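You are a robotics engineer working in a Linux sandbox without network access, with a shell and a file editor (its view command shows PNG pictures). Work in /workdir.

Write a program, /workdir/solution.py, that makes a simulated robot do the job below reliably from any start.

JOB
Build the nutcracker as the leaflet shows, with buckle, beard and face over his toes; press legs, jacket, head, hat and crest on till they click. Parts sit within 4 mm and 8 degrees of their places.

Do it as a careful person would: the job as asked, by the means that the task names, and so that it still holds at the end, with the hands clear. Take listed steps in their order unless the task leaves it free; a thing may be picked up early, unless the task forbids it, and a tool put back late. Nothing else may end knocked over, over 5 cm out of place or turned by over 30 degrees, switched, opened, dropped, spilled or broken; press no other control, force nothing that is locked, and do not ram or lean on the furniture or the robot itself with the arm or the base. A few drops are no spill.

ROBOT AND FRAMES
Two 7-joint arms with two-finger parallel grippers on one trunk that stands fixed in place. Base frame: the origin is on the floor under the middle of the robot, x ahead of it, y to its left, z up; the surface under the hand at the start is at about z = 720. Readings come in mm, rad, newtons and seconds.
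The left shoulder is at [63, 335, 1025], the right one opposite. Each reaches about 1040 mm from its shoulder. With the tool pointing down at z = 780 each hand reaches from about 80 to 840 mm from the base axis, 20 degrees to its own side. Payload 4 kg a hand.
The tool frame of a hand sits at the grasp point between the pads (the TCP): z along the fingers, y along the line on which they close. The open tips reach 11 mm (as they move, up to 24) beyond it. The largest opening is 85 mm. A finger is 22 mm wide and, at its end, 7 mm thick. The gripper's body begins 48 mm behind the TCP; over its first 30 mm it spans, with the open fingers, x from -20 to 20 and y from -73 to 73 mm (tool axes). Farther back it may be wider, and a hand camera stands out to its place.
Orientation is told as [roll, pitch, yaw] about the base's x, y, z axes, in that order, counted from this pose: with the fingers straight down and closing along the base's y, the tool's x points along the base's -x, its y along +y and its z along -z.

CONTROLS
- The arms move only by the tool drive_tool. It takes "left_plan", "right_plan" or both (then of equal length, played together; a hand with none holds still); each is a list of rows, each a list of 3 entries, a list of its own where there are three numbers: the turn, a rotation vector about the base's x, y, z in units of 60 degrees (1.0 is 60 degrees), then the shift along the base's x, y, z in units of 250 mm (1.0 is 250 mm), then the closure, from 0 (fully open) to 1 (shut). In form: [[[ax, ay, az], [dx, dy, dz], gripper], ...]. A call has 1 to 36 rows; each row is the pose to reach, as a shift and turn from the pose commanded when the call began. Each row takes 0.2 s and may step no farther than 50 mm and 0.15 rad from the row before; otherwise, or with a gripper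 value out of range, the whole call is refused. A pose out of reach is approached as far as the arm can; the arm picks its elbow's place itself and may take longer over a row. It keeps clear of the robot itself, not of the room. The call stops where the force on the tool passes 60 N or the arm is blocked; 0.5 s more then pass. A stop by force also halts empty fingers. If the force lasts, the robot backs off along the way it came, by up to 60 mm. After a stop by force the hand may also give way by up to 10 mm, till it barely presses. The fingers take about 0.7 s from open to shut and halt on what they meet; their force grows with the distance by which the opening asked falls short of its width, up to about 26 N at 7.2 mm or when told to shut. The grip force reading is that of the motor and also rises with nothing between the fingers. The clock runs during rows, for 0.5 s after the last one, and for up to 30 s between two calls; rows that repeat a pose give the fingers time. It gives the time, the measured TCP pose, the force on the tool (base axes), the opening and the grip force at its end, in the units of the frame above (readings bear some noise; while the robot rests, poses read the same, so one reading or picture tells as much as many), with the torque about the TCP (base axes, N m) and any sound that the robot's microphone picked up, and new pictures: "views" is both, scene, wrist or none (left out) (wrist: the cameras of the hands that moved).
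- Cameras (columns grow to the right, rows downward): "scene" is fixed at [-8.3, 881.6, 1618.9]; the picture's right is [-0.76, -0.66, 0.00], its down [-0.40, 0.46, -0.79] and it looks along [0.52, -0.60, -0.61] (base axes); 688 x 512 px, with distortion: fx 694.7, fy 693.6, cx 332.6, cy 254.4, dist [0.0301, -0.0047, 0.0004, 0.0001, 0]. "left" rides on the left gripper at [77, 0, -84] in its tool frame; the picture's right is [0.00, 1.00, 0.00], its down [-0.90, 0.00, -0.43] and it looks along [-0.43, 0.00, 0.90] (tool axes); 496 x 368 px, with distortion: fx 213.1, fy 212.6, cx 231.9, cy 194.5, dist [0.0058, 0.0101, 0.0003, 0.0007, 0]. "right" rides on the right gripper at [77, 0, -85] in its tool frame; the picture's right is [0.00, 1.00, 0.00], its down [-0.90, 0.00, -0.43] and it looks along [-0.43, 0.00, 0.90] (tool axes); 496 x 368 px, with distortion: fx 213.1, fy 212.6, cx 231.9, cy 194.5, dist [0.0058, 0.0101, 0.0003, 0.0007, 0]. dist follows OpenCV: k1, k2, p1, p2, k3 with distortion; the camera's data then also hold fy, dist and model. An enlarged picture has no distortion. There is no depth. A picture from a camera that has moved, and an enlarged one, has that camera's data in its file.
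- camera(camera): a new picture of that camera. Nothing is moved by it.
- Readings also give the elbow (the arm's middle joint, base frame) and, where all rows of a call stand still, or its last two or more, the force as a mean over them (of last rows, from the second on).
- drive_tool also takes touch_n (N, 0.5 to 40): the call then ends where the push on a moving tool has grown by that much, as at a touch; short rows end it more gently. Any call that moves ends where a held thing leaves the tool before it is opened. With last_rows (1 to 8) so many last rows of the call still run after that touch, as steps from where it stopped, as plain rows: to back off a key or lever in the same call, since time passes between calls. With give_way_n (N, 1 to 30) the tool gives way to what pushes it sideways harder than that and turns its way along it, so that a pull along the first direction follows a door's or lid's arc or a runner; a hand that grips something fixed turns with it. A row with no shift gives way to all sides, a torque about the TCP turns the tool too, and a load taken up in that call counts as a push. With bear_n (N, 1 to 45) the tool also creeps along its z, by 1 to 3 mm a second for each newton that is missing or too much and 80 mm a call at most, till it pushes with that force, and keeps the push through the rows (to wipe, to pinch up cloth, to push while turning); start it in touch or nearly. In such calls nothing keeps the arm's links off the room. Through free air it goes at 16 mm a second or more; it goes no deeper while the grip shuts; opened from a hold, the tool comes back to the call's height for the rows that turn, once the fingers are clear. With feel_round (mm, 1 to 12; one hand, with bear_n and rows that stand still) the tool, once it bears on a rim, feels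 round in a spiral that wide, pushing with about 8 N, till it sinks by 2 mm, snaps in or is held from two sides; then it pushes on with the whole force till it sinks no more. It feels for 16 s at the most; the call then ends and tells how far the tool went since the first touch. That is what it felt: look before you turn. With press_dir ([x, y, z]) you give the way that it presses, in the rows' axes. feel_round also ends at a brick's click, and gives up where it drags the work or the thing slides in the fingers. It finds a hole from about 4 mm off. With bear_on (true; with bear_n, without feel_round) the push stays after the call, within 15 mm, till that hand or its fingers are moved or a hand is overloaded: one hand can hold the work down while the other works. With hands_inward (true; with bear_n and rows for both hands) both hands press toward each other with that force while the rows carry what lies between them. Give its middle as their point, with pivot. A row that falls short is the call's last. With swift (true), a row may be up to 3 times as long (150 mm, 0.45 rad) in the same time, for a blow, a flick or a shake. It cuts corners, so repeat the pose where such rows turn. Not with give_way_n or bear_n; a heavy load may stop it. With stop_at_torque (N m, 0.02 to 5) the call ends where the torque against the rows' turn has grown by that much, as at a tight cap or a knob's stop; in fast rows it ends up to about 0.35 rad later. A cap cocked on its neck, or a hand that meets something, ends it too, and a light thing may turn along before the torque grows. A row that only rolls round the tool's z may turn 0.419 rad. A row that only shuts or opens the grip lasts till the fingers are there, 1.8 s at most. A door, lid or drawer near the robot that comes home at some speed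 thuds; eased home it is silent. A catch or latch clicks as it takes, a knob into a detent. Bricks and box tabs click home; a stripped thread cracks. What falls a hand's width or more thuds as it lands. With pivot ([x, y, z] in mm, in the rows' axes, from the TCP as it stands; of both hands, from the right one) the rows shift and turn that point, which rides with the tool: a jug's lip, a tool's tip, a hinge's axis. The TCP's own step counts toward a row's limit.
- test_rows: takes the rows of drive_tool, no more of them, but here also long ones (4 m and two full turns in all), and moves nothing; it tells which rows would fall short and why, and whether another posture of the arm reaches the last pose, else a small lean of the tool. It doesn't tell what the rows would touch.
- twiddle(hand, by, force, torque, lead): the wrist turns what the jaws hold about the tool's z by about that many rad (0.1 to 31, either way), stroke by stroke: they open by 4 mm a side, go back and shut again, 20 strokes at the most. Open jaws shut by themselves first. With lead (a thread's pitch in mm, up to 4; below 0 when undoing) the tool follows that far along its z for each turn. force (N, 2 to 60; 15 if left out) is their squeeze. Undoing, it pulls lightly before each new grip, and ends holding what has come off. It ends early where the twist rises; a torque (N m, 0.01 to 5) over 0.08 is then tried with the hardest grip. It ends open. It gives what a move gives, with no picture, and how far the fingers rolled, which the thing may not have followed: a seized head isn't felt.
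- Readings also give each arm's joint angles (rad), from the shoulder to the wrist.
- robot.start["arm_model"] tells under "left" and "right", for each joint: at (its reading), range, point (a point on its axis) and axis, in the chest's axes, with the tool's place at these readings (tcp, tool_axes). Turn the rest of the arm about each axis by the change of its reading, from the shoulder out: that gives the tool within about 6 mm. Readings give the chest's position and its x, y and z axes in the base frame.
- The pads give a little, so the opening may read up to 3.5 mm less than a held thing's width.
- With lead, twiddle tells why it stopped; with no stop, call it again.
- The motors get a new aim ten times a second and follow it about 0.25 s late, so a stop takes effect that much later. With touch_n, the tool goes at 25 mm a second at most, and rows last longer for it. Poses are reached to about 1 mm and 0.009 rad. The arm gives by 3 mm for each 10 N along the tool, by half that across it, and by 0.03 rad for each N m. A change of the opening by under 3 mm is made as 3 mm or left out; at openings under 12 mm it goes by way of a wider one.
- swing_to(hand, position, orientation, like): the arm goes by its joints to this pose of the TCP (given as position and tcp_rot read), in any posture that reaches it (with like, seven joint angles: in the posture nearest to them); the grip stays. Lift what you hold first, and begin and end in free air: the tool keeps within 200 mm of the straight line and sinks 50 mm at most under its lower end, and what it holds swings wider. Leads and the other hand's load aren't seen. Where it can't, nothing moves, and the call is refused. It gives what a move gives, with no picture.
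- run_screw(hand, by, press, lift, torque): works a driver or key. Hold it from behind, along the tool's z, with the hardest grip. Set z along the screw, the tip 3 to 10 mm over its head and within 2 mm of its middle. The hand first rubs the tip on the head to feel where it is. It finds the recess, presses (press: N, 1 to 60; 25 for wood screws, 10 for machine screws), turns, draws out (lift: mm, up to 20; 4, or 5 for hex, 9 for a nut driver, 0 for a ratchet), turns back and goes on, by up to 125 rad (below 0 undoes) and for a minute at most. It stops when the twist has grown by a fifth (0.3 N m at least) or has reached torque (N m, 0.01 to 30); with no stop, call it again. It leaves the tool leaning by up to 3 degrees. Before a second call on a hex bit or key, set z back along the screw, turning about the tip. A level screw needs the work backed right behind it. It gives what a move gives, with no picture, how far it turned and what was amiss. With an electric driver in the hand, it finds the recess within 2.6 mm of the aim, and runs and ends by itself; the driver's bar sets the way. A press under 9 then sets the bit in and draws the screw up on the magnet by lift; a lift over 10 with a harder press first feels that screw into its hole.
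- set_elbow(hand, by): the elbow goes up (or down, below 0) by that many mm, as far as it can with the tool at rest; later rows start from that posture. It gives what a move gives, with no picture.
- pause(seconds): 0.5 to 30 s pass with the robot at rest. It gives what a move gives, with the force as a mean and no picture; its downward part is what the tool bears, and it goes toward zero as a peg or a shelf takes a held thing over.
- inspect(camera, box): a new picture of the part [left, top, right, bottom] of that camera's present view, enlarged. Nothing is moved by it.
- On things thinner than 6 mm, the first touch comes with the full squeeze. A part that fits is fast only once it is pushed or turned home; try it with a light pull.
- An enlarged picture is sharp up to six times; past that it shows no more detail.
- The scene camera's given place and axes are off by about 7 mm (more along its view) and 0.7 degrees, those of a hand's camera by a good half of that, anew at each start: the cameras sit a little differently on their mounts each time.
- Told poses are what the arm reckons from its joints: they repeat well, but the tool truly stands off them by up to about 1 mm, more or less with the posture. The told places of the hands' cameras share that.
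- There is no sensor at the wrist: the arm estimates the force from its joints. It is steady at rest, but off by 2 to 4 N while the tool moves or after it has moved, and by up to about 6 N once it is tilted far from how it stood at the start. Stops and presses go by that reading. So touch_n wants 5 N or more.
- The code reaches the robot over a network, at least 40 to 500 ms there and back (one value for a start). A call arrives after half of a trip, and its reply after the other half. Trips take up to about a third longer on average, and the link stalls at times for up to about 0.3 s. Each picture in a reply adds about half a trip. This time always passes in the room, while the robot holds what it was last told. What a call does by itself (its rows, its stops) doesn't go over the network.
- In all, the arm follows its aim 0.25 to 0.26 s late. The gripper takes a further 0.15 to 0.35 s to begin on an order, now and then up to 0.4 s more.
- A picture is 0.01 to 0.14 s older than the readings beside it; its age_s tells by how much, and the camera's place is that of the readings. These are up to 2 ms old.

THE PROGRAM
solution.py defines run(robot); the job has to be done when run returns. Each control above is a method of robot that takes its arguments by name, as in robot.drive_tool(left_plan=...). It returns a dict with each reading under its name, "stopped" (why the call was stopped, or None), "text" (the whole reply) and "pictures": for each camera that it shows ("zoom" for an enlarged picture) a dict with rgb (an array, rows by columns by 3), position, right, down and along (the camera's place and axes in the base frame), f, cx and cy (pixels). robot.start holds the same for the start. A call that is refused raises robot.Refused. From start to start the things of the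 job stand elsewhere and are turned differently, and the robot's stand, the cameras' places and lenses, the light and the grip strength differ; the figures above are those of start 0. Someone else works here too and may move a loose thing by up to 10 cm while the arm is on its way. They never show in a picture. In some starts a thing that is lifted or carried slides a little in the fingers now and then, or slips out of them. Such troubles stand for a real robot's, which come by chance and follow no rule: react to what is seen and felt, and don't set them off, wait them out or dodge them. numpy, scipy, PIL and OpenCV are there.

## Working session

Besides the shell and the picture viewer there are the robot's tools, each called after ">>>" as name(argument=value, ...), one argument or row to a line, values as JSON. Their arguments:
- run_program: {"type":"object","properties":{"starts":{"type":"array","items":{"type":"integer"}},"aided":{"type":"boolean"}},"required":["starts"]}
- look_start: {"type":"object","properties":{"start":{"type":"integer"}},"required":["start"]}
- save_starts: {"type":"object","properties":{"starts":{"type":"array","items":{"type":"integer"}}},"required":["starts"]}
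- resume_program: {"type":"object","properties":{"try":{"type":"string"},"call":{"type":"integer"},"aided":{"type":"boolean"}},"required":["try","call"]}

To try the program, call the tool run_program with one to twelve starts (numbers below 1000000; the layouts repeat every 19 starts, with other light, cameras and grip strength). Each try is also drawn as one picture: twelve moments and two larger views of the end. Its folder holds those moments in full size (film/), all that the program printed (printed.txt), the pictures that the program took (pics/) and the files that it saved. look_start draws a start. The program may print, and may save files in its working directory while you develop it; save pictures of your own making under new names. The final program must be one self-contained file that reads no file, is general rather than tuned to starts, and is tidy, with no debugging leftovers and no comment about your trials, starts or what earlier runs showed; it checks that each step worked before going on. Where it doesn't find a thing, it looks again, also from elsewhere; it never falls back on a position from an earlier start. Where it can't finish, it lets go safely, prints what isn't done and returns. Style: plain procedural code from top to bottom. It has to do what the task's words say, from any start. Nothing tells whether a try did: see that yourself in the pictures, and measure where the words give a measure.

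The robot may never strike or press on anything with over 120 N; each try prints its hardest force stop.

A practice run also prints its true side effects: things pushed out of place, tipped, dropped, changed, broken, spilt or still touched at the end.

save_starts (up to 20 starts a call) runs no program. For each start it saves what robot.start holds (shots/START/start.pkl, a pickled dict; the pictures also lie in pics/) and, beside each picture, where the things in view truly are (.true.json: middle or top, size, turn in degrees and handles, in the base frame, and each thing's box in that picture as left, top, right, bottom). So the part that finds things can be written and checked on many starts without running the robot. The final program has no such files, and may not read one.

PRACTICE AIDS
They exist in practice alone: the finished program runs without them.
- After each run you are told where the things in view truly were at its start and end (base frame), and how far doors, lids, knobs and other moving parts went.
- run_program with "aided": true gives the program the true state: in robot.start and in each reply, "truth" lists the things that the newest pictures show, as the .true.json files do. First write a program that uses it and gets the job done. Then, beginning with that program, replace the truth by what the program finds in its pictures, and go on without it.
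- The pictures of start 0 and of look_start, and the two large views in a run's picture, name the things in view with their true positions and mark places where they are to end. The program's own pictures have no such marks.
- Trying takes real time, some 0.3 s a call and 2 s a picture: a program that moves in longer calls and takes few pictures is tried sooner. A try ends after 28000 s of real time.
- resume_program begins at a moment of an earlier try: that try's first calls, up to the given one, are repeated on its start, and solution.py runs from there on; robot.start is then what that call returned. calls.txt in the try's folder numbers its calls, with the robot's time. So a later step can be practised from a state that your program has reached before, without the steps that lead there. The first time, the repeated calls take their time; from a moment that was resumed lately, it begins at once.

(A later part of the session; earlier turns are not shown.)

>>> run_program(
  starts=[493,494,495,496,497,498,499,500,501,502,503,504],
)

```text
start 493: the program ran to its end; ended at 1108 s after 537 calls; force stops 0; side effects: none; picture: runs/062_start493/film.png
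truly, at the start (base frame, mm): nutcracker plinth middle [652.0, 159.0, 738.0], turned 163.0 degrees; coat skirt middle [620.0, -35.0, 746.0], turned -86.0 degrees; buckled belt middle [761.0, 472.0, 746.0], turned -87.0 degrees; sleeved arm middle [836.0, 399.0, 795.0], turned -87.0 degrees; sleeved arm middle [833.0, 462.0, 795.0], turned 93.0 degrees; parade staff middle [703.0, 463.0, 810.0], turned -87.0 degrees; booted leg middle [678.0, 362.0, 780.0], turned -87.0 degrees; booted leg middle [738.0, 365.0, 780.0], turned -87.0 degrees; braided jacket middle [606.0, -224.0, 747.0], turned 25.0 degrees; painted head middle [692.0, -378.0, 746.0], turned -19.0 degrees; tall hat middle [781.0, -247.0, 744.0], turned -37.0 degrees; hat crest middle [643.0, -142.0, 729.0], turned 25.0 degrees
truly, at the end (base frame, mm): nutcracker plinth middle [652.0, 159.0, 738.0], turned 163.0 degrees; coat skirt middle [652.0, 158.0, 838.0], turned -17.0 degrees; buckled belt middle [653.0, 159.0, 846.0], turned 163.0 degrees; sleeved arm middle [622.0, 168.0, 874.0], turned 163.0 degrees; sleeved arm middle [682.0, 149.0, 874.0], turned -17.0 degrees; parade staff middle [704.0, 170.0, 813.0], turned -122.0 degrees; booted leg middle [638.0, 163.0, 784.0], turned 178.0 degrees; booted leg middle [666.0, 155.0, 784.0], turned -3.0 degrees; braided jacket middle [651.0, 154.0, 890.0], turned 163.0 degrees; painted head middle [653.0, 162.0, 944.0], turned 161.0 degrees; tall hat middle [652.0, 158.0, 984.0], turned -27.0 degrees; hat crest middle [652.0, 158.0, 1014.0], turned -87.0 degrees
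The arm 1 slipped out of the left hand.
The head slipped out of the right hand.
The nutcracker is built.

start 494: the program ran to its end; ended at 771 s after 435 calls; force stops 0; side effects: none; picture: runs/062_start494/film.png
truly, at the start (base frame, mm): nutcracker plinth middle [642.0, 133.0, 738.0], turned 151.0 degrees; coat skirt middle [625.0, -17.0, 746.0], turned 1.0 degrees; buckled belt middle [693.0, 403.0, 746.0], turned -97.0 degrees; sleeved arm middle [754.0, 318.0, 795.0], turned -97.0 degrees; sleeved arm middle [762.0, 381.0, 795.0], turned 83.0 degrees; parade staff middle [634.0, 405.0, 810.0], turned -97.0 degrees; booted leg middle [592.0, 309.0, 780.0], turned -97.0 degrees; booted leg middle [652.0, 302.0, 780.0], turned -97.0 degrees; braided jacket middle [641.0, -351.0, 747.0], turned 136.0 degrees; painted head middle [761.0, -334.0, 746.0], turned -55.0 degrees; tall hat middle [676.0, -111.0, 744.0], turned 117.0 degrees; hat crest middle [584.0, -220.0, 729.0], turned -123.0 degrees; nutcracker parts board middle [684.0, 359.0, 775.0], turned -97.0 degrees; nutcracker leaflet middle [860.0, -41.0, 853.0], turned -91.0 degrees
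truly, at the end (base frame, mm): nutcracker plinth middle [642.0, 133.0, 738.0], turned 151.0 degrees; coat skirt middle [642.0, 133.0, 838.0], turned 151.0 degrees; buckled belt middle [643.0, 134.0, 846.0], turned 151.0 degrees; sleeved arm middle [670.0, 117.0, 874.0], turned -29.0 degrees; sleeved arm middle [615.0, 148.0, 874.0], turned 151.0 degrees; parade staff middle [696.0, 134.0, 812.0], turned -119.0 degrees; booted leg middle [629.0, 140.0, 784.0], turned 165.0 degrees; booted leg middle [655.0, 126.0, 784.0], turned -16.0 degrees; braided jacket middle [640.0, 129.0, 890.0], turned 151.0 degrees; painted head middle [644.0, 136.0, 944.0], turned 151.0 degrees; tall hat middle [642.0, 133.0, 984.0], turned 103.0 degrees; nutcracker parts board middle [683.0, 358.0, 775.0], turned -97.0 degrees
The nutcracker is built.

start 495: the program ran to its end; ended at 608 s after 403 calls; force stops 0; side effects: none; picture: runs/062_start495/film.png
truly, at the start (base frame, mm): nutcracker plinth middle [658.0, 146.0, 738.0], turned -90.0 degrees; coat skirt middle [694.0, -16.0, 746.0], turned 64.0 degrees; buckled belt middle [664.0, 490.0, 746.0], turned -83.0 degrees; sleeved arm middle [744.0, 423.0, 795.0], turned -83.0 degrees; sleeved arm middle [736.0, 486.0, 795.0], turned 97.0 degrees; parade staff middle [606.0, 478.0, 810.0], turned -83.0 degrees; booted leg middle [588.0, 375.0, 780.0], turned -83.0 degrees; booted leg middle [648.0, 383.0, 780.0], turned -83.0 degrees; braided jacket middle [875.0, -240.0, 747.0], turned -23.0 degrees; painted head middle [595.0, -302.0, 746.0], turned 147.0 degrees; tall hat middle [594.0, -20.0, 744.0], turned 95.0 degrees; hat crest middle [759.0, -179.0, 729.0], turned -132.0 degrees; nutcracker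 parts board middle [665.0, 445.0, 775.0], turned -83.0 degrees; nutcracker leaflet middle [870.0, 72.0, 853.0], turned -90.0 degrees
truly, at the end (base frame, mm): nutcracker plinth middle [657.0, 146.0, 738.0], turned -90.0 degrees; coat skirt middle [658.0, 146.0, 838.0], turned 91.0 degrees; buckled belt middle [657.0, 146.0, 846.0], turned -89.0 degrees; sleeved arm middle [657.0, 178.0, 874.0], turned 91.0 degrees; sleeved arm middle [658.0, 115.0, 874.0], turned -89.0 degrees; parade staff middle [630.0, 194.0, 812.0], turned -45.0 degrees; booted leg middle [657.0, 132.0, 784.0], turned -110.0 degrees; booted leg middle [658.0, 161.0, 784.0], turned 164.0 degrees; braided jacket middle [662.0, 146.0, 890.0], turned -89.0 degrees; painted head middle [654.0, 146.0, 944.0], turned -89.0 degrees; tall hat middle [658.0, 147.0, 984.0], turned 19.0 degrees; hat crest middle [658.0, 147.0, 1014.0], turned -85.0 degrees; nutcracker parts board middle [665.0, 445.0, 775.0], turned -83.0 degrees
The leg 1 slipped out of the left hand.
The nutcracker is built.

start 496: the program ran to its end; ended at 575 s after 368 calls; force stops 0; side effects: none; picture: runs/062_start496/film.png
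truly, at the start (base frame, mm): nutcracker plinth middle [649.0, -31.0, 738.0], turned 141.0 degrees; coat skirt middle [670.0, -231.0, 746.0], turned 24.0 degrees; buckled belt middle [681.0, 320.0, 746.0], turned -70.0 degrees; sleeved arm middle [774.0, 272.0, 795.0], turned -70.0 degrees; sleeved arm middle [752.0, 331.0, 795.0], turned 110.0 degrees; parade staff middle [628.0, 295.0, 810.0], turned -70.0 degrees; booted leg middle [634.0, 191.0, 780.0], turned -70.0 degrees; booted leg middle [690.0, 211.0, 780.0], turned -70.0 degrees; braided jacket middle [791.0, -387.0, 747.0], turned 75.0 degrees; painted head middle [603.0, -345.0, 746.0], turned -59.0 degrees; tall hat middle [687.0, -443.0, 744.0], turned 168.0 degrees; hat crest middle [605.0, -466.0, 729.0], turned -8.0 degrees; nutcracker parts board middle [693.0, 276.0, 775.0], turned -70.0 degrees; nutcracker leaflet middle [850.0, -78.0, 853.0], turned -91.0 degrees
truly, at the end (base frame, mm): nutcracker plinth middle [649.0, -31.0, 738.0], turned 141.0 degrees; coat skirt middle [649.0, -31.0, 838.0], turned -39.0 degrees; buckled belt middle [651.0, -30.0, 846.0], turned 141.0 degrees; sleeved arm middle [674.0, -51.0, 874.0], turned -39.0 degrees; sleeved arm middle [625.0, -11.0, 874.0], turned 141.0 degrees; parade staff middle [701.0, -40.0, 813.0], turned 125.0 degrees; booted leg middle [638.0, -22.0, 784.0], turned -115.0 degrees; booted leg middle [660.0, -40.0, 784.0], turned -72.0 degrees; braided jacket middle [646.0, -35.0, 890.0], turned 141.0 degrees; painted head middle [652.0, -29.0, 944.0], turned 141.0 degrees; tall hat middle [649.0, -31.0, 984.0], turned 114.0 degrees; hat crest middle [649.0, -31.0, 1013.0], turned -99.0 degrees
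The nutcracker is built.

start 497: the program ran to its end; ended at 682 s after 374 calls; force stops 0; side effects: none; picture: runs/062_start497/film.png
truly, at the start (base frame, mm): nutcracker plinth middle [640.0, 36.0, 738.0], turned 61.0 degrees; coat skirt middle [643.0, -105.0, 746.0], turned 15.0 degrees; buckled belt middle [733.0, 363.0, 746.0], turned -96.0 degrees; sleeved arm middle [796.0, 279.0, 795.0], turned -96.0 degrees; sleeved arm middle [803.0, 342.0, 795.0], turned 84.0 degrees; parade staff middle [674.0, 364.0, 810.0], turned -96.0 degrees; booted leg middle [634.0, 268.0, 780.0], turned -96.0 degrees; booted leg middle [693.0, 261.0, 780.0], turned -96.0 degrees; braided jacket middle [577.0, -205.0, 758.0], turned -90.0 degrees; painted head middle [669.0, -366.0, 746.0], turned -129.0 degrees; tall hat middle [778.0, -337.0, 744.0], turned -108.0 degrees; hat crest middle [608.0, -292.0, 729.0], turned -170.0 degrees; nutcracker parts board middle [725.0, 318.0, 775.0], turned -96.0 degrees; nutcracker leaflet middle [833.0, -38.0, 853.0], turned -91.0 degrees
truly, at the end (base frame, mm): nutcracker plinth middle [640.0, 36.0, 738.0], turned 61.0 degrees; coat skirt middle [640.0, 36.0, 838.0], turned 60.0 degrees; buckled belt middle [641.0, 36.0, 846.0], turned 60.0 degrees; sleeved arm middle [625.0, 9.0, 874.0], turned -120.0 degrees; sleeved arm middle [656.0, 64.0, 874.0], turned 60.0 degrees; parade staff middle [644.0, -19.0, 813.0], turned -58.0 degrees; booted leg middle [647.0, 49.0, 784.0], turned 165.0 degrees; booted leg middle [633.0, 23.0, 784.0], turned -105.0 degrees; braided jacket middle [636.0, 39.0, 890.0], turned 60.0 degrees; painted head middle [643.0, 35.0, 944.0], turned 59.0 degrees; tall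 hat middle [640.0, 36.0, 984.0], turned -153.0 degrees; hat crest middle [640.0, 36.0, 1013.0], turned -90.0 degrees
The nutcracker is built.

start 498: the program ran to its end; ended at 1011 s after 556 calls; force stops 1, the hardest at 60 N; side effects: none; picture: runs/062_start498/film.png
truly, at the start (base frame, mm): nutcracker plinth middle [679.0, 127.0, 738.0], turned 82.0 degrees; coat skirt middle [682.0, -10.0, 746.0], turned -165.0 degrees; buckled belt middle [682.0, 457.0, 746.0], turned -85.0 degrees; sleeved arm middle [761.0, 388.0, 795.0], turned -85.0 degrees; sleeved arm middle [755.0, 451.0, 795.0], turned 95.0 degrees; parade staff middle [624.0, 447.0, 810.0], turned -85.0 degrees; booted leg middle [604.0, 344.0, 780.0], turned -85.0 degrees; booted leg middle [664.0, 350.0, 780.0], turned -85.0 degrees; braided jacket middle [592.0, -128.0, 747.0], turned -118.0 degrees; painted head middle [818.0, -272.0, 746.0], turned 3.0 degrees; tall hat middle [689.0, -169.0, 744.0], turned 83.0 degrees; hat crest middle [879.0, -201.0, 729.0], turned -175.0 degrees; nutcracker parts board middle [683.0, 412.0, 775.0], turned -85.0 degrees
truly, at the end (base frame, mm): nutcracker plinth middle [679.0, 127.0, 738.0], turned 82.0 degrees; coat skirt middle [679.0, 127.0, 838.0], turned -97.0 degrees; buckled belt middle [680.0, 127.0, 846.0], turned 83.0 degrees; sleeved arm middle [683.0, 158.0, 874.0], turned 83.0 degrees; sleeved arm middle [675.0, 96.0, 874.0], turned -97.0 degrees; parade staff middle [700.0, 76.0, 812.0], turned 37.0 degrees; booted leg middle [681.0, 141.0, 784.0], turned 171.0 degrees; booted leg middle [677.0, 112.0, 784.0], turned 95.0 degrees; braided jacket middle [675.0, 127.0, 890.0], turned 83.0 degrees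; painted head middle [683.0, 126.0, 944.0], turned 83.0 degrees; tall hat middle [679.0, 127.0, 984.0], turned 173.0 degrees; hat crest middle [679.0, 127.0, 1013.0], turned -116.0 degrees; nutcracker parts board middle [683.0, 412.0, 775.0], turned -85.0 degrees
The skirt slipped out of the left hand.
The nutcracker is built.

start 499: the program ran to its end; ended at 652 s after 396 calls; force stops 0; side effects: none; picture: runs/062_start499/film.png
truly, at the start (base frame, mm): nutcracker plinth middle [653.0, 155.0, 738.0], turned 93.0 degrees; coat skirt middle [707.0, -48.0, 746.0], turned -92.0 degrees; buckled belt middle [664.0, 387.0, 746.0], turned -90.0 degrees; sleeved arm middle [735.0, 311.0, 795.0], turned -90.0 degrees; sleeved arm middle [735.0, 374.0, 795.0], turned 90.0 degrees; parade staff middle [605.0, 383.0, 810.0], turned -90.0 degrees; booted leg middle [575.0, 283.0, 780.0], turned -90.0 degrees; booted leg middle [635.0, 282.0, 780.0], turned -90.0 degrees; braided jacket middle [621.0, -408.0, 747.0], turned -157.0 degrees; painted head middle [624.0, -92.0, 746.0], turned -108.0 degrees; tall hat middle [798.0, -313.0, 744.0], turned 137.0 degrees; hat crest middle [675.0, -292.0, 729.0], turned 64.0 degrees; nutcracker parts board middle [660.0, 342.0, 775.0], turned -90.0 degrees
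truly, at the end (base frame, mm): nutcracker plinth middle [653.0, 155.0, 738.0], turned 93.0 degrees; coat skirt middle [653.0, 155.0, 838.0], turned -86.0 degrees; buckled belt middle [655.0, 154.0, 846.0], turned 94.0 degrees; sleeved arm middle [651.0, 186.0, 874.0], turned 94.0 degrees; sleeved arm middle [655.0, 123.0, 874.0], turned -86.0 degrees; parade staff middle [683.0, 107.0, 813.0], turned -73.0 degrees; booted leg middle [653.0, 169.0, 784.0], turned -166.0 degrees; booted leg middle [654.0, 140.0, 784.0], turned 93.0 degrees; braided jacket middle [649.0, 154.0, 890.0], turned 94.0 degrees; painted head middle [657.0, 155.0, 944.0], turned 94.0 degrees; hat crest middle [653.0, 155.0, 1014.0], turned -84.0 degrees; nutcracker parts board middle [660.0, 342.0, 775.0], turned -90.0 degrees
The nutcracker is built.

start 500: the program ran to its end; ended at 780 s after 423 calls; force stops 0; side effects: none; picture: runs/062_start500/film.png
truly, at the start (base frame, mm): nutcracker plinth middle [640.0, 123.0, 738.0], turned 113.0 degrees; coat skirt middle [635.0, -15.0, 746.0], turned -122.0 degrees; buckled belt middle [697.0, 510.0, 746.0], turned -100.0 degrees; sleeved arm middle [753.0, 422.0, 795.0], turned -100.0 degrees; sleeved arm middle [765.0, 485.0, 795.0], turned 80.0 degrees; parade staff middle [638.0, 516.0, 810.0], turned -100.0 degrees; booted leg middle [591.0, 423.0, 780.0], turned -100.0 degrees; booted leg middle [650.0, 412.0, 780.0], turned -100.0 degrees; braided jacket middle [669.0, -176.0, 747.0], turned 101.0 degrees; painted head middle [562.0, -283.0, 746.0], turned -160.0 degrees; tall hat middle [810.0, -160.0, 744.0], turned -115.0 degrees; hat crest middle [697.0, -346.0, 729.0], turned -153.0 degrees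; nutcracker parts board middle [685.0, 467.0, 775.0], turned -100.0 degrees
truly, at the end (base frame, mm): nutcracker plinth middle [640.0, 123.0, 738.0], turned 113.0 degrees; coat skirt middle [641.0, 123.0, 838.0], turned -66.0 degrees; buckled belt middle [641.0, 124.0, 846.0], turned 114.0 degrees; sleeved arm middle [627.0, 152.0, 874.0], turned 114.0 degrees; sleeved arm middle [653.0, 94.0, 874.0], turned -66.0 degrees; parade staff middle [685.0, 91.0, 812.0], turned 156.0 degrees; booted leg middle [635.0, 136.0, 784.0], turned -172.0 degrees; booted leg middle [646.0, 110.0, 784.0], turned -98.0 degrees; braided jacket middle [636.0, 121.0, 890.0], turned 114.0 degrees; painted head middle [644.0, 125.0, 944.0], turned 114.0 degrees; tall hat middle [641.0, 123.0, 984.0], turned 178.0 degrees; hat crest middle [641.0, 123.0, 1013.0], turned -80.0 degrees; nutcracker parts board middle [685.0, 467.0, 775.0], turned -100.0 degrees
The nutcracker is built.

start 501: the program ran to its end; ended at 738 s after 388 calls; force stops 0; side effects: none; picture: runs/062_start501/film.png
truly, at the start (base frame, mm): nutcracker plinth middle [667.0, 135.0, 738.0], turned -64.0 degrees; coat skirt middle [666.0, -279.0, 746.0], turned -128.0 degrees; buckled belt middle [706.0, 415.0, 746.0], turned -106.0 degrees; sleeved arm middle [754.0, 322.0, 795.0], turned -106.0 degrees; sleeved arm middle [771.0, 383.0, 795.0], turned 74.0 degrees; parade staff middle [649.0, 427.0, 810.0], turned -106.0 degrees; booted leg middle [592.0, 339.0, 780.0], turned -106.0 degrees; booted leg middle [650.0, 322.0, 780.0], turned -106.0 degrees; braided jacket middle [662.0, -110.0, 747.0], turned 118.0 degrees; painted head middle [703.0, -470.0, 746.0],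 turned 43.0 degrees; tall hat middle [778.0, -299.0, 744.0], turned -56.0 degrees; hat crest middle [751.0, -387.0, 729.0], turned 22.0 degrees; nutcracker parts board middle [690.0, 373.0, 775.0], turned -106.0 degrees
truly, at the end (base frame, mm): nutcracker plinth middle [667.0, 135.0, 738.0], turned -64.0 degrees; coat skirt middle [667.0, 136.0, 838.0], turned -66.0 degrees; buckled belt middle [666.0, 135.0, 846.0], turned -66.0 degrees; sleeved arm middle [654.0, 164.0, 874.0], turned 114.0 degrees; sleeved arm middle [681.0, 107.0, 874.0], turned -66.0 degrees; parade staff middle [622.0, 165.0, 812.0], turned -18.0 degrees; booted leg middle [674.0, 122.0, 784.0], turned -139.0 degrees; booted leg middle [661.0, 148.0, 784.0], turned 41.0 degrees; braided jacket middle [672.0, 138.0, 890.0], turned -66.0 degrees; painted head middle [664.0, 134.0, 944.0], turned -66.0 degrees; tall hat middle [667.0, 136.0, 984.0], turned 43.0 degrees; hat crest middle [667.0, 136.0, 1013.0], turned -92.0 degrees; nutcracker parts board middle [690.0, 373.0, 775.0], turned -106.0 degrees
The nutcracker is built.

start 502: the program ran to its end; ended at 739 s after 424 calls; force stops 0; side effects: none; picture: runs/062_start502/film.png
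truly, at the start (base frame, mm): nutcracker plinth middle [641.0, 129.0, 738.0], turned 24.0 degrees; coat skirt middle [906.0, -220.0, 746.0], turned 13.0 degrees; buckled belt middle [661.0, 469.0, 746.0], turned -85.0 degrees; sleeved arm middle [739.0, 399.0, 795.0], turned -85.0 degrees; sleeved arm middle [734.0, 463.0, 795.0], turned 95.0 degrees; parade staff middle [603.0, 459.0, 810.0], turned -85.0 degrees; booted leg middle [583.0, 356.0, 780.0], turned -85.0 degrees; booted leg middle [643.0, 362.0, 780.0], turned -85.0 degrees; braided jacket middle [575.0, -185.0, 747.0], turned 115.0 degrees; painted head middle [613.0, -313.0, 746.0], turned 147.0 degrees; tall hat middle [576.0, -12.0, 744.0], turned 66.0 degrees; hat crest middle [745.0, -239.0, 729.0], turned -142.0 degrees; nutcracker parts board middle [662.0, 424.0, 775.0], turned -85.0 degrees; nutcracker leaflet middle [846.0, 56.0, 853.0], turned -89.0 degrees
truly, at the end (base frame, mm): nutcracker plinth middle [641.0, 129.0, 738.0], turned 24.0 degrees; coat skirt middle [641.0, 129.0, 838.0], turned 22.0 degrees; buckled belt middle [641.0, 127.0, 846.0], turned 23.0 degrees; sleeved arm middle [611.0, 117.0, 874.0], turned -158.0 degrees; sleeved arm middle [670.0, 141.0, 874.0], turned 22.0 degrees; parade staff middle [609.0, 84.0, 812.0], turned 104.0 degrees; booted leg middle [654.0, 135.0, 784.0], turned -36.0 degrees; booted leg middle [627.0, 123.0, 784.0], turned -111.0 degrees; braided jacket middle [639.0, 133.0, 890.0], turned 22.0 degrees; painted head middle [642.0, 125.0, 944.0], turned 21.0 degrees; tall hat middle [641.0, 129.0, 984.0], turned 40.0 degrees; hat crest middle [641.0, 129.0, 1013.0], turned -83.0 degrees; nutcracker parts board middle [662.0, 424.0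, 775.0], turned -85.0 degrees
The nutcracker is built.

start 503: the program ran to its end; ended at 624 s after 416 calls; force stops 0; side effects: none; picture: runs/062_start503/film.png
truly, at the start (base frame, mm): nutcracker plinth middle [646.0, 75.0, 738.0], turned 4.0 degrees; coat skirt middle [798.0, -258.0, 746.0], turned 172.0 degrees; buckled belt middle [710.0, 435.0, 746.0], turned -98.0 degrees; sleeved arm middle [770.0, 349.0, 795.0], turned -98.0 degrees; sleeved arm middle [779.0, 412.0, 795.0], turned 82.0 degrees; parade staff middle [651.0, 438.0, 810.0], turned -98.0 degrees; booted leg middle [608.0, 343.0, 780.0], turned -98.0 degrees; booted leg middle [667.0, 335.0, 780.0], turned -98.0 degrees; braided jacket middle [703.0, -365.0, 747.0], turned 94.0 degrees; painted head middle [587.0, -158.0, 746.0], turned 113.0 degrees; tall hat middle [697.0, -144.0, 744.0], turned 170.0 degrees; hat crest middle [643.0, -240.0, 729.0], turned -90.0 degrees; nutcracker parts board middle [700.0, 391.0, 775.0], turned -98.0 degrees; nutcracker leaflet middle [864.0, 30.0, 853.0], turned -90.0 degrees
truly, at the end (base frame, mm): nutcracker plinth middle [646.0, 75.0, 738.0], turned 4.0 degrees; coat skirt middle [647.0, 75.0, 838.0], turned -174.0 degrees; buckled belt middle [647.0, 74.0, 846.0], turned 6.0 degrees; sleeved arm middle [615.0, 72.0, 874.0], turned -174.0 degrees; sleeved arm middle [678.0, 79.0, 874.0], turned 6.0 degrees; parade staff middle [602.0, 44.0, 812.0], turned 50.0 degrees; booted leg middle [661.0, 76.0, 784.0], turned -70.0 degrees; booted leg middle [632.0, 74.0, 784.0], turned -131.0 degrees; braided jacket middle [646.0, 80.0, 890.0], turned 6.0 degrees; painted head middle [647.0, 72.0, 944.0], turned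 6.0 degrees; tall hat middle [647.0, 75.0, 984.0], turned -167.0 degrees; hat crest middle [647.0, 75.0, 1014.0], turned -88.0 degrees; nutcracker parts board middle [700.0, 391.0, 775.0], turned -98.0 degrees
The jacket slipped out of the right hand.
The nutcracker is built.

start 504: the program ran to its end; ended at 733 s after 447 calls; force stops 0; side effects: none; picture: runs/062_start504/film.png
truly, at the start (base frame, mm): nutcracker plinth middle [646.0, 93.0, 738.0], turned 68.0 degrees; coat skirt middle [570.0, -130.0, 746.0], turned -141.0 degrees; buckled belt middle [691.0, 488.0, 746.0], turned -92.0 degrees; sleeved arm middle [759.0, 409.0, 795.0], turned -92.0 degrees; sleeved arm middle [762.0, 472.0, 795.0], turned 88.0 degrees; parade staff middle [632.0, 485.0, 810.0], turned -92.0 degrees; booted leg middle [598.0, 386.0, 780.0], turned -92.0 degrees; booted leg middle [658.0, 384.0, 780.0], turned -92.0 degrees; braided jacket middle [874.0, -242.0, 747.0], turned -126.0 degrees; painted head middle [668.0, -250.0, 746.0], turned -44.0 degrees; tall hat middle [681.0, -75.0, 744.0], turned 28.0 degrees; hat crest middle [806.0, -181.0, 729.0], turned 100.0 degrees; nutcracker parts board middle [686.0, 443.0, 775.0], turned -92.0 degrees
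truly, at the end (base frame, mm): nutcracker plinth middle [642.0, 92.0, 738.0], turned 64.0 degrees; coat skirt middle [643.0, 92.0, 838.0], turned -116.0 degrees; buckled belt middle [644.0, 91.0, 846.0], turned 64.0 degrees; sleeved arm middle [657.0, 120.0, 874.0], turned 64.0 degrees; sleeved arm middle [629.0, 63.0, 874.0], turned -116.0 degrees; parade staff middle [647.0, 37.0, 812.0], turned 41.0 degrees; booted leg middle [649.0, 105.0, 784.0], turned 154.0 degrees; booted leg middle [636.0, 79.0, 784.0], turned -101.0 degrees; braided jacket middle [639.0, 94.0, 890.0], turned 64.0 degrees; painted head middle [646.0, 90.0, 944.0], turned 64.0 degrees; tall hat middle [643.0, 92.0, 984.0], turned -14.0 degrees; hat crest middle [643.0, 92.0, 1013.0], turned -118.0 degrees; nutcracker parts board middle [686.0, 443.0, 775.0], turned -92.0 degrees
All parts are on, but out of place: crest, arm 2.
```

```bash
cd /workdir; cmp solution.py dev/final_v2.py && echo same; wc solution.py; ls runs | tail -15; ls runs/062_start494/pics | tail -12; cat runs/062_start504/printed.txt | tail -20; cat runs/062_start498/printed.txt | tail
```

```text
same
  2103  13958 107065 solution.py
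061_start448
061_start449
061_start453
062_start493
062_start494
062_start495
062_start496
062_start497
062_start498
062_start499
062_start500
062_start501
062_start502
062_start503
062_start504
461_zoom.json
461_zoom.png
471_zoom.json
471_zoom.png
472_zoom.json
472_zoom.png
475_zoom.json
475_zoom.png
476_zoom.json
476_zoom.png
479_zoom.json
479_zoom.png
All parts are on, but out of place: crest, arm 2.
The skirt slipped out of the left hand.
The nutcracker is built.
```

```bash
cd /workdir; ls runs/062_start494; ls runs/062_start494/pics | tail -20; grep -n -i "force\|stopp" runs/062_start498/calls.txt | head -20; head -5 runs/062_start498/calls.txt; grep -n -i "force\|stopp" runs/062_start504/calls.txt | head
```

```text
calls.txt
film
film.png
pics
printed.txt
solution.py
448_zoom.json
448_zoom.png
449_zoom.json
449_zoom.png
451_zoom.json
451_zoom.png
456_zoom.json
456_zoom.png
461_zoom.json
461_zoom.png
471_zoom.json
471_zoom.png
472_zoom.json
472_zoom.png
475_zoom.json
475_zoom.png
476_zoom.json
476_zoom.png
479_zoom.json
479_zoom.png
1 0.1 s test_rows
2 3.3 s drive_tool
3 5.4 s drive_tool
4 5.5 s test_rows
5 8.2 s drive_tool
```

```bash
cd /workdir; cat src/f_steps.py
```

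```text
# ---------------------------------------------------------------- the steps of the leaflet

LEG_PLACES = [shift(14.5, 0, 24), shift(-14.5, 0, 24)]
ARM_PLACES = [shift(32.8, 0, 189), shift(-32.8, 0, 189) @ turn('z', 180)]
STEPS = {       # part: its places on the plinth, what carries it, how far it slides on, whether it clicks
    'leg 1': (LEG_PLACES, ['plinth'], 13, True),
    'leg 2': (LEG_PLACES, ['plinth'], 13, True),
    'skirt': ([shift(0, 0, 92)], ['leg 1', 'leg 2'], 11, False),
    'belt': ([shift(0, 0, 120)], ['skirt'], 23, False),
    'jacket': ([shift(0, 0, 131)], ['skirt', 'belt'], 12, True),
    'arm 1': (ARM_PLACES, ['jacket'], 12.5, False),
    'arm 2': (ARM_PLACES, ['jacket'], 12.5, False),
    'head': ([shift(0, 0, 197)], ['jacket'], 11, True),
    'hat': ([shift(0, 0, 239)], ['head'], 11, True),
    'crest': ([shift(0, 0, 279)], ['hat'], 9, True),
    'staff': ([shift(-47, -28, 6.5)], ['plinth'], 17.5, False),
}


def hover(name):
    """How far above its place a part is held before it goes on."""
    return STEPS[name][2] + (20 if name == 'staff' else 7)


def free_places(name):
    return [place for place in STEPS[name][0] if all(apart(place, taken)[0] > 1 for taken in JOB.placed.values())]


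def good_places(name):
    """The part's free places; for the first arm, those that leave the second one a way to the other shoulder."""
    places = free_places(name)
    goals = [JOB.poses['plinth'] @ place for place in places]
    return [place for place, mine, other in zip(places, goals, goals[::-1])
            if name == 'arm 1' and plan(name, [mine]) and plan('arm 2', [other])] or places


def backed_off(hand, pose, rise=0):
    """The two poses by which the open hand comes to this one or leaves it, the farther first."""
    away = unit(rise * UP - pose[:3, 2])
    return within_reach(hand, shift(65 * away) @ pose), shift(28 * away) @ pose


def draw_back(hand):
    """Takes the open hand away from a part: back along its fingers, or upward where that leaves more room."""
    now, cloud = tool(hand), obstacles()
    ways = [backed_off(hand, now, rise) for rise in (0, 0.5, 1.5, 10)]
    ways = [np.array([*between(now, near, step=7), *between(near, far, step=19), far]) for far, near in ways]
    drive(hand, max(ways, key=lambda poses: clearance(hand, poses[:6], hand.opening, cloud).clip(max=6).sum().round()))


def let_go(hand, rest):
    """Opens the fingers, leaving the part at this pose."""
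    JOB.poses[hand.load], hand.load = rest, None
    fingers(hand, opening_for(hand.width))
    draw_back(hand)


def find_again(hand, name, left_at):
    """Waits for a part to come to rest, then looks where it had been, and all over if it isn't there."""
    JOB.fallen.add(name)
    JOB.reply = JOB.robot.pause(seconds=2)
    if apart(left_at, JOB.poses[name])[0] > 150 or not look_at_part(hand, name, True):
        JOB.poses[name] = shift(*left_at[:2, 3], JOB.table)
        search_for(name)


def lose(hand):
    """Finds a part that has slipped out: on the figure if it fell over its place, or else on the table.
    Gives that place if the part has come to sit in it."""
    name, hand.load = hand.load, None
    print(f'The {name} slipped out of the {hand.name} hand.')
    JOB.fallen.add(name)
    picked_up, left_at = JOB.poses[name], tool(hand) @ hand.hold
    draw_back(hand)
    for place in free_places(name):
        target = JOB.poses['plinth'] @ place
        if norm((left_at - target)[:2, 3]) < 45 and look_on_figure(hand, name, target):
            return place if sits_at(name, JOB.poses[name], target) else None
    JOB.poses[name] = picked_up
    fingers(hand, 85)
    find_again(hand, name, left_at)


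def take(name, move):
    """Grips the part and lifts it. Returns early, to have the move planned anew, where things aren't as planned."""
    hand, model = move.hand, model_of(name)
    middle = shift(model.middle * UP)
    grip, planned = move.grip, move.start
    grasp, JOB.poses[name] = planned @ grip, planned
    hand.opening = opening_for(move.width)
    if faceless(name, apply(grip, hand.mount[:3, 3])) and stand_to_see(hand, name, planned, [(0, -1, 1.2)]):
        if not look_at_part(hand, name, True):
            return search_for(name)
    far, near = backed_off(hand, grasp)
    if not travel(hand, far, then=[near, grasp, shift(28 * UP) @ grasp]):
        return JOB.shunned.append((hand, grasp))
    if not look_at_part(hand, name, True):
        JOB.fallen.add(name)
        return search_for(name)
    moved, swung = apart(JOB.poses[name] @ middle, planned @ middle)
    grasp = JOB.poses[name] @ grip
    if moved > 8 or swung > 8 or np.isinf(tightness(hand, grasp, move.width, obstacles(name)) + effort(hand, grasp)):
        return
    seen, near = JOB.poses[name], backed_off(hand, grasp)[1]
    if (drive(hand, [*between(tool(hand), near, step=5), *between(near, grasp, step=4), grasp], touch_n=10)
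            and look_at_part(hand, name, False) and apart(JOB.poses[name] @ middle, seen @ middle)[0] < 3):
        settle(hand, JOB.poses[name] @ grip)
        if move.width - 7 < fingers(hand, 0) < move.width + 4:
            return lift(hand, name, grip, move.lean)
        fingers(hand, opening_for(move.width))
    JOB.shunned.append((hand, grasp))
    drive(hand, [*between(tool(hand), near, step=10), *between(near, far), far])


def lift(hand, name, grip, lean):
    """Lifts the gripped part a little and measures it in the fingers; puts it back if it doesn't sit well there."""
    hand.load, hand.width, hand.shifts = name, float(reading(hand, 'finger_gap')), 0
    hand.hold = inverse(tool(hand)) @ JOB.poses[name]
    hand.hold[1, 3] = inverse(grip)[1, 3] + (hand.hold[1, :3] - inverse(grip)[1, :3]) @ -grip[:3, 3]
    slide(hand, shift(28 * UP) @ tool(hand), step=6)
    if still_held(hand) and (dangles(hand) or not look_at_load(hand, lean)):
        JOB.shunned.append((hand, tool(hand)))
        lower(hand, JOB.poses[name])


def holds_steady(hand):
    """Measures the held part anew. Tells whether it sits about as before; puts it aside if it can't be made out or
    keeps shifting."""
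    before = hand.hold
    if not dangles(hand) and look_at_load(hand):
        steady = max(apart(hand.hold, before)) < 4
        hand.shifts += not steady
        if steady or hand.shifts < 6:
            return steady
    start_over(hand)
    return False


def lower(hand, rest):
    """Lowers the held part till it touches, and leaves it there."""
    touch_down(hand, shift(-1.5 * UP) @ rest @ inverse(hand.hold))
    if still_held(hand):
        let_go(hand, rest)


def note_dangling(hand):
    """Takes the load to hang from the finger tips by its top, and measures it there."""
    now, hand.width = tool(hand), float(reading(hand, 'finger_gap'))
    top = apply(now @ hand.hold, model_of(hand.load).corners)[:, 2].max()
    sag = max(top - apply(now, tip(hand.width) * UP)[2] - 6, 0)
    hand.hold = inverse(now) @ shift(-sag * UP) @ now @ hand.hold
    look_at_load(hand)


def put_aside(hand):
    """Lays the held part on a free spot, turned as it is or else on its side. Tells whether the hand is rid of it."""
    if dangles(hand):
        note_dangling(hand)
    name, held = hand.load, tool(hand) @ hand.hold
    model, cloud = model_of(name), obstacles(name)
    foot = np.r_[apply(held, model.middle)[:2], apply(held, model.corners)[:, 2].min()]
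    rests = [] if name == 'staff' else [shift(-foot) @ held]
    rests += lying(kind_of(name), roll_of(DOWN @ hand.hold))[:1]
    for gap, rest, yaw, spot in product((0, 15), rests, (0, 45, -45, 90, -90, 135, -135, 180), free_spots(name, cloud)):
        if hand.load is None or not still_held(hand) or dangles(hand):
            break
        rest = shift(spot + gap * UP) @ turn('z', yaw) @ rest
        pose = rest @ inverse(hand.hold)
        if (effort(hand, pose) + tightness(hand, shift(3 * UP) @ pose, hand.width, cloud) < 9
                and travel(hand, shift(40 * UP) @ pose, then=[pose])):
            lower(hand, rest)
    return hand.load is None


def start_over(hand):
    """Puts the held part aside and finds it there, so that it can be taken anew. Tells whether it did."""
    name = hand.load
    if not still_held(hand) or not put_aside(hand):
        return False
    left_at = JOB.poses[name]
    under = shift(*apply(left_at, model_of(name).middle * UP)[:2], JOB.table)
    rests = [turned_like(left_at, pose, ALIKE.get(kind_of(name), 360)) for pose in resting_poses(name)]
    JOB.poses[name] = under @ min(rests, key=lambda pose: norm(((pose - left_at)[:3, :3] * [1, 1, 3]).ravel()))
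    find_again(hand, name, left_at)
    return True


def set_down(hand, rest):
    """Puts the held part down on the table, to be taken anew."""
    pose = rest @ inverse(hand.hold)
    if not travel(hand, shift(25 * UP) @ pose, then=[pose]):
        JOB.shunned.append((hand, pose))
    elif holds_steady(hand):
        slide(hand, shift(10 * UP) @ rest @ inverse(hand.hold))
        lower(hand, rest)


def lookout(hand, above, carriers):
    """A pose near this one above the carriers from which the camera sees their top well."""
    points = np.vstack([apply(JOB.poses[name], model_of(name).skin[::10]) for name in carriers])
    target = above @ hand.hold
    points = points[np.argsort(norm(points - target[:3, 3]))[:80]]
    aside = unit(above[:3, 0] * [1, 1, 0] + 1e-3 * above[:3, 2])
    poses = [within_reach(hand, shift(up * UP - across * aside) @ above @ shift(0, 0, -back))
             for up in (18, 40, 65, 90) for across in (0, 35, 70) for back in (0, 50)]
    rooms = clearance(hand, np.array(poses), hand.width, obstacles(hand.load), True)
    costs = []
    for pose, room in zip(poses, rooms):
        hand.lens.pose = pose @ hand.mount
        eye = hand.lens.pose[:3, 3]
        others = [name for name in JOB.poses if name != hand.load]
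        covered = hidden(blockers(hand, pose, points.mean(0), 30, others), points, eye) | ~in_picture(hand.lens, points)
        steep = unit(eye - points.mean(0))[2]
        costs.append(3 * covered.mean() + norm(eye - points.mean(0)) / 250 - steep + apart(pose, above)[0] / 400
                     + 1.5 * near_edge(pose @ hand.hold)
                     + 10 * (room < (1 if pose is poses[0] else 12)) + 10 * (not in_reach(posture(hand, pose))))
    return poses[np.argmin(costs)] if min(costs) < 9 else above


def measure_figure(hand, place, carriers):
    """Measures the figure, then the parts that carry this place. Gives the place's pose, or None if they have gone."""
    plinth, whole = JOB.poses['plinth'], with_riders('plinth', JOB.placed)
    part = merged([(model_of(name), JOB.placed.get(name, np.eye(4))) for name in carriers])
    view = snap(hand, apply(plinth, part.corners), 25, without=['plinth', *JOB.placed])
    fit = simplest_fit(whole, view, None, ([plinth], (9, 9, 0), (4, 4, 0.7, 0.15, 0.15, 1)),
                       ([plinth @ turn('z', yaw) for yaw in (0, -3, 3, -6, 6)], (9, 9, 0), (4, 4, 0.7, 0.15, 0.15, 2)))
    if fit.quality < LIKELY:
        return None
    set_pose('plinth', shift(0, 0, JOB.table - fit.pose[2, 3]) @ fit.pose)
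    view.blockers = blockers(hand, tool(hand), apply(fit.pose, part.middle), 40, carriers)
    return refine(part, fit.pose, view, np.eye(3), np.array([0.7, 0.7, 0.4, 0.3, 0.3, 1]), 1.2) @ place


def find_tip(hand, top):
    """Rests the staff on the plinth beside its hole, to learn just where its tip is under the fingers."""
    sides = np.array([tool(hand) @ shift(0, side, 0) for side in (8, -8)])
    rooms = [clearance(hand, shift(-down * UP) @ sides, hand.width, obstacles('staff')) for down in (0, 20)]
    slide(hand, sides[np.minimum(*rooms).argmax()])
    touch_down(hand, shift(-32 * UP) @ tool(hand))
    held = tool(hand) @ hand.hold
    foot = look_at_tip(hand, np.r_[held[:2, 3], top])
    lean = np.cross(held[:3, 2], unit(apply(held, 80 * UP) - foot))
    hand.hold = inverse(tool(hand)) @ frame(spin(lean) @ held[:3, :3], foot)
    slide(hand, shift(5 * UP) @ tool(hand))


def work_in(hand, name, seat, grope):
    """Lowers the held part till the hand is at the seat. Tells whether it went in.

    Where it catches on the rim it is wiggled, and with grope also lifted and set down a little off to each side.
    """
    depth = STEPS[name][2]
    mouth = apply(hand.hold, np.array([-13.3, 0, -12]) if kind_of(name) == 'arm' else np.zeros(3))
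    circle = [np.array([np.cos(a), np.sin(a), 0]) for a in np.arange(1, 13) * np.pi / 3]

    def to_go():
        return tool(hand)[2, 3] - seat[2, 3]

    def caught():
        return to_go() > min(depth - 4, 8) and not JOB.clicked

    JOB.clicked = False
    for aside in [np.zeros(3), *circle[:6 * grope]]:
        if aside.any():
            slide(hand, shift(4 * UP) @ tool(hand))
        settle(hand, shift((depth + 4) * UP + 2.2 * aside) @ seat, mouth)
        touch_down(hand, shift(-(to_go() + 1) * UP) @ tool(hand))
        if name == 'staff' and to_go() > depth - 3:
            press(hand, 9, [tool(hand)] * 2, feel_round=4)
        if to_go() > 2 and not (aside.any() and caught()):
            start = tool(hand)
            press(hand, 9, [shift(1.5 * way) @ about(apply(start, mouth), turn('z', 4 * np.sin(i * np.pi / 6))) @ start
                            for i, way in enumerate(circle, 1)] + [start] * 2)
        if not caught() or not still_held(hand):
            break
    went_in = not caught()
    for force in (22, 32) if STEPS[name][3] and went_in and still_held(hand) else ():
        if not JOB.clicked and to_go() > -4:
            press(hand, force, [tool(hand)] * 8)
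    return went_in


def put_on(hand, name, place, grope):
    """Takes the held part over its place, slides it on, presses it home and lets go. Gives 'on', 'blocked' or None."""
    _, carriers, depth, _ = STEPS[name]
    target = JOB.poses['plinth'] @ place
    rise = shift(hover(name) * UP + 4 * (kind_of(name) == 'arm') * target[:3, 0])
    seat = target @ inverse(hand.hold)
    if not travel(hand, lookout(hand, rise @ seat, carriers), then=[rise @ seat, seat]):
        return JOB.shunned.append((hand, seat))
    if not holds_steady(hand):
        return None
    target = measure_figure(hand, place, carriers)
    if target is None:
        JOB.shunned.append((hand, seat))
        return search_for('plinth')
    seat = target @ inverse(hand.hold)
    if not travel(hand, rise @ seat, then=[seat]):
        return JOB.shunned.append((hand, seat))
    if not holds_steady(hand):
        return None
    if name == 'staff':
        find_tip(hand, target[2, 3] + depth)
    seat = target @ inverse(hand.hold)
    went_in = work_in(hand, name, seat, grope)
    if not still_held(hand) and not JOB.clicked:
        return None
    if not went_in:
        slide(hand, shift(hover(name) * UP) @ seat, step=6)
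        return 'blocked'
    let_go(hand, target)
    return 'on'


def put_finger(name, spot, tilts, stroke=np.zeros(3), beside=False):
    """Lowers shut fingers to this spot on or beside a part, with room for the stroke. Gives the hand that got there."""
    poses = np.array([shift(spot) @ turn('z', heading) @ turn('y', -tilt) @ turn('z', roll) @ DOWN @ shift(0, 0, -tip(0))
                      for heading, tilt in [(0, 0), *product((-90, -45, 0, 45, 90), tilts)]
                      for roll in range(0, 360, 15)])
    leaning = (1 + poses[:, 2, 2]) / (1 - np.cos(np.radians(max(tilts))))
    clouds, options = [obstacles(None if beside else name), obstacles(name), obstacles(name)], []
    for hand in HANDS.values():
        costs = effort(hand, poses) + 2 * leaning
        for share, cloud in zip((0, 0.5, 1), clouds):
            left = costs < 9
            costs[left] += 9 * ramp(clearance(hand, shift(share * stroke) @ poses[left], 0, cloud), 5, 0.5) ** 2
        options += [(cost, hand, pose) for cost, pose in zip(costs, poses) if cost < 9]
    for _, hand, pose in sorted(options, key=lambda option: option[0])[:6]:
        fingers(hand, 0)
        if travel(hand, shift(15 * UP) @ pose, then=[pose, shift(stroke) @ pose]):
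            touch_down(hand, pose if beside else shift(-5 * UP) @ pose)
            return hand


def lift_finger(hand):
    slide(hand, within_reach(hand, shift(35 * UP) @ tool(hand)), step=10)


def nudges(name):
    """Strokes that take a part toward the open, the best first: from beside it, or failing that from its top."""
    points = apply(JOB.poses[name], model_of(name).skin)
    centre, cloud, solids, options = points.mean(0), obstacles(name), solids_besides(name), []
    top = np.r_[centre[:2], points[norm((points - centre)[:, :2]) < 8, 2].max()]
    low = np.r_[centre[:2], min(centre[2], points[:, 2].min() + 14)]
    for heading in range(0, 360, 15):
        way, side = turn('z', heading)[:3, :2].T
        rear = np.min((points - centre) @ way, where=np.abs((points - centre) @ side) < 11, initial=0)
        before, after = [cloud.tree.query(spot + np.outer((15, 60, 120), UP))[0].mean()
                         - 2 * max(0, 610 - spot[0]) - 0.7 * max(0, spot[0] - 750)
                         for spot in (centre, centre + 45 * way)]
        rubbing = max(inside(solids, points[::5] + far * way + 2 * UP).mean() for far in (15, 30, 45))
        gain = after - before - 100 * rubbing
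        if gain > 0 and rubbing < 0.1:
            options += [(gain + 50, low + (rear - 15) * way, 55 * way, True), (gain, top - 3 * way, 45 * way, False)]
    return [option[1:] for option in sorted(options, key=lambda option: -option[0])]


def nudge_clear(name, in_vain):
    """Pushes a part that no grip reaches out of its corner, and finds it again. Tells whether there was a way to push.

    A stroke that leaves the part where it was is noted, and those like it are left out from then on.
    """
    before = JOB.poses[name]
    for spot, stroke, beside in nudges(name):
        if any(beside == how and unit(stroke) @ way > 0.85 for way, how in in_vain):
            continue
        if hand := put_finger(name, spot, (20, 40), stroke, beside):
            rows = between(tool(hand), shift(stroke) @ tool(hand), step=4)
            if beside:
                drive(hand, rows, touch_n=10)
            else:
                press(hand, 7, rows)
            lift_finger(hand)
            JOB.poses[name] = shift(0.8 * stroke) @ before
            draw_back(hand)
            find_again(hand, name, JOB.poses[name])
            if apart(before, JOB.poses[name])[0] < 10:
                in_vain.append((unit(stroke), beside))
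            return True
    return False


def push_down(name, force):
    """Presses on the top of a part with shut fingers. Gives the hand that did."""
    spot = apply(JOB.poses[name], np.array([-8 * (kind_of(name) == 'arm'), 0, model_of(name).corners[:, 2].max()]))
    if hand := put_finger(name, spot, (10, 20)):
        press(hand, force, [tool(hand)] * 8)
        lift_finger(hand)
        fingers(hand, 85)
    return hand


def make_sure(hand, name, place):
    """Looks at a part that has been let go, and presses on it till it is home. Notes it as placed if it is."""
    place = place @ turn('y', HANG * (kind_of(name) == 'arm'))
    clicks, wanted = STEPS[name][3], JOB.poses['plinth'] @ place
    for force in (25, 35, 45, 0) if clicks else (10, 15, 0):
        seen = look_at_place(hand, name, wanted)
        JOB.poses[name] = seen.pose if seen else wanted
        if not seen or not force or name in ('belt', 'staff') or (JOB.clicked if clicks else seen.high < 1.8):
            break
        hand = push_down(name, force) or hand
    right = bool(seen) and seen.right
    if clicks and JOB.clicked != right:
        print(f'The {name} has clicked on but seems out of place.' if JOB.clicked else f'The {name} gave no click.')
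    if right or (clicks and JOB.clicked):
        JOB.placed[name], JOB.poses[name] = place, wanted


def fit_part(name):
    """Takes the part to its place, by as many moves and tries as that needs."""
    JOB.shunned, JOB.cramped, JOB.clicked = [], False, False
    options = [(place, copy) for place in good_places(name) for copy in turned_copies(name, place)]
    blocks = pushes = searches = rests = 0
    idle_strokes = []
    for _ in range(40):
        if name in JOB.placed:
            return
        hand = next((hand for hand in HANDS.values() if hand.load), None)
        if hand and not still_held(hand):
            if (place := lose(hand)) is not None:
                make_sure(hand, name, place)
            continue
        if hand and dangles(hand):
            start_over(hand)
            continue
        move = plan(name, [JOB.poses['plinth'] @ copy for _, copy in options], hand)
        cornered = hand is None and (move is None or len(JOB.shunned) > 3) and (JOB.cramped or name in JOB.fallen)
        if cornered and pushes < 6 and name not in riders_of('board') and nudge_clear(name, idle_strokes):
            JOB.shunned, JOB.cramped, pushes = [], False, pushes + 1
        elif move is None:
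            if JOB.cramped and hand and start_over(hand):
                JOB.cramped = False
            elif JOB.shunned or not JOB.cramped:
                JOB.shunned, JOB.cramped = [], True
            elif hand is None and searches < 2:
                search_for(name)
                searches += 1
            else:
                raise GiveUp(f'no grip takes the {name} to its place')
        elif hand is None:
            take(name, move)
        elif move.goal is None:
            set_down(hand, move.end)
            rests += hand.load is None
            JOB.cramped |= rests > 2
        else:
            place, copy = options[move.goal]
            outcome = put_on(hand, name, copy, name != 'staff' and blocks > (name == 'skirt'))
            blocks += outcome == 'blocked'
            if outcome == 'blocked' and name == 'skirt':
                hand.hold = hand.hold @ turn('z', 90)       # its two holes can't be seen from above
            if outcome == 'blocked' and blocks % 3 == 0:
                start_over(hand)
            if outcome == 'on':
                make_sure(hand, name, place)
    raise GiveUp(f'the {name} would not go on')


def get_bearings():
    survey(['leaflet', 'board', 'plinth'])
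    JOB.table = np.mean([calibrate(hand) for hand in list(HANDS.values())[::-1]])
    survey(['leaflet', 'board', *LOOSE])
    JOB.top = table_top()


def look_over():
    """The parts that a last look doesn't find in their places; the crest stands for all that is under it."""
    hands = sorted(HANDS.values(), key=lambda hand: norm(reading(hand, 'position') - JOB.poses['plinth'][:3, 3]))
    return [name for name in ('crest', 'arm 1', 'arm 2')
            if not any((seen := look_at_place(hand, name, JOB.poses[name])) and seen.right for hand in hands)]


def run(robot):
    begin(robot)
    try:
        get_bearings()
        for name in STEPS:
            fit_part(name)
        amiss = look_over()
        print(f'All parts are on, but out of place: {", ".join(amiss)}.' if amiss else 'The nutcracker is built.')
    except (GiveUp, robot.Refused) as reason:
        missing = [name for name in STEPS if name not in JOB.placed]
        print(f'Stopped: {reason}. Not done: {", ".join(missing) or "the last look"}.')
    for hand in sorted(HANDS.values(), key=lambda hand: hand.load is None):
        try:
            if hand.load and still_held(hand) and not put_aside(hand):
                print(f'There is no safe place to leave the {hand.load}.')
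            park(hand)
        except (GiveUp, robot.Refused) as reason:
            print(f'Stopped: {reason}.')
```

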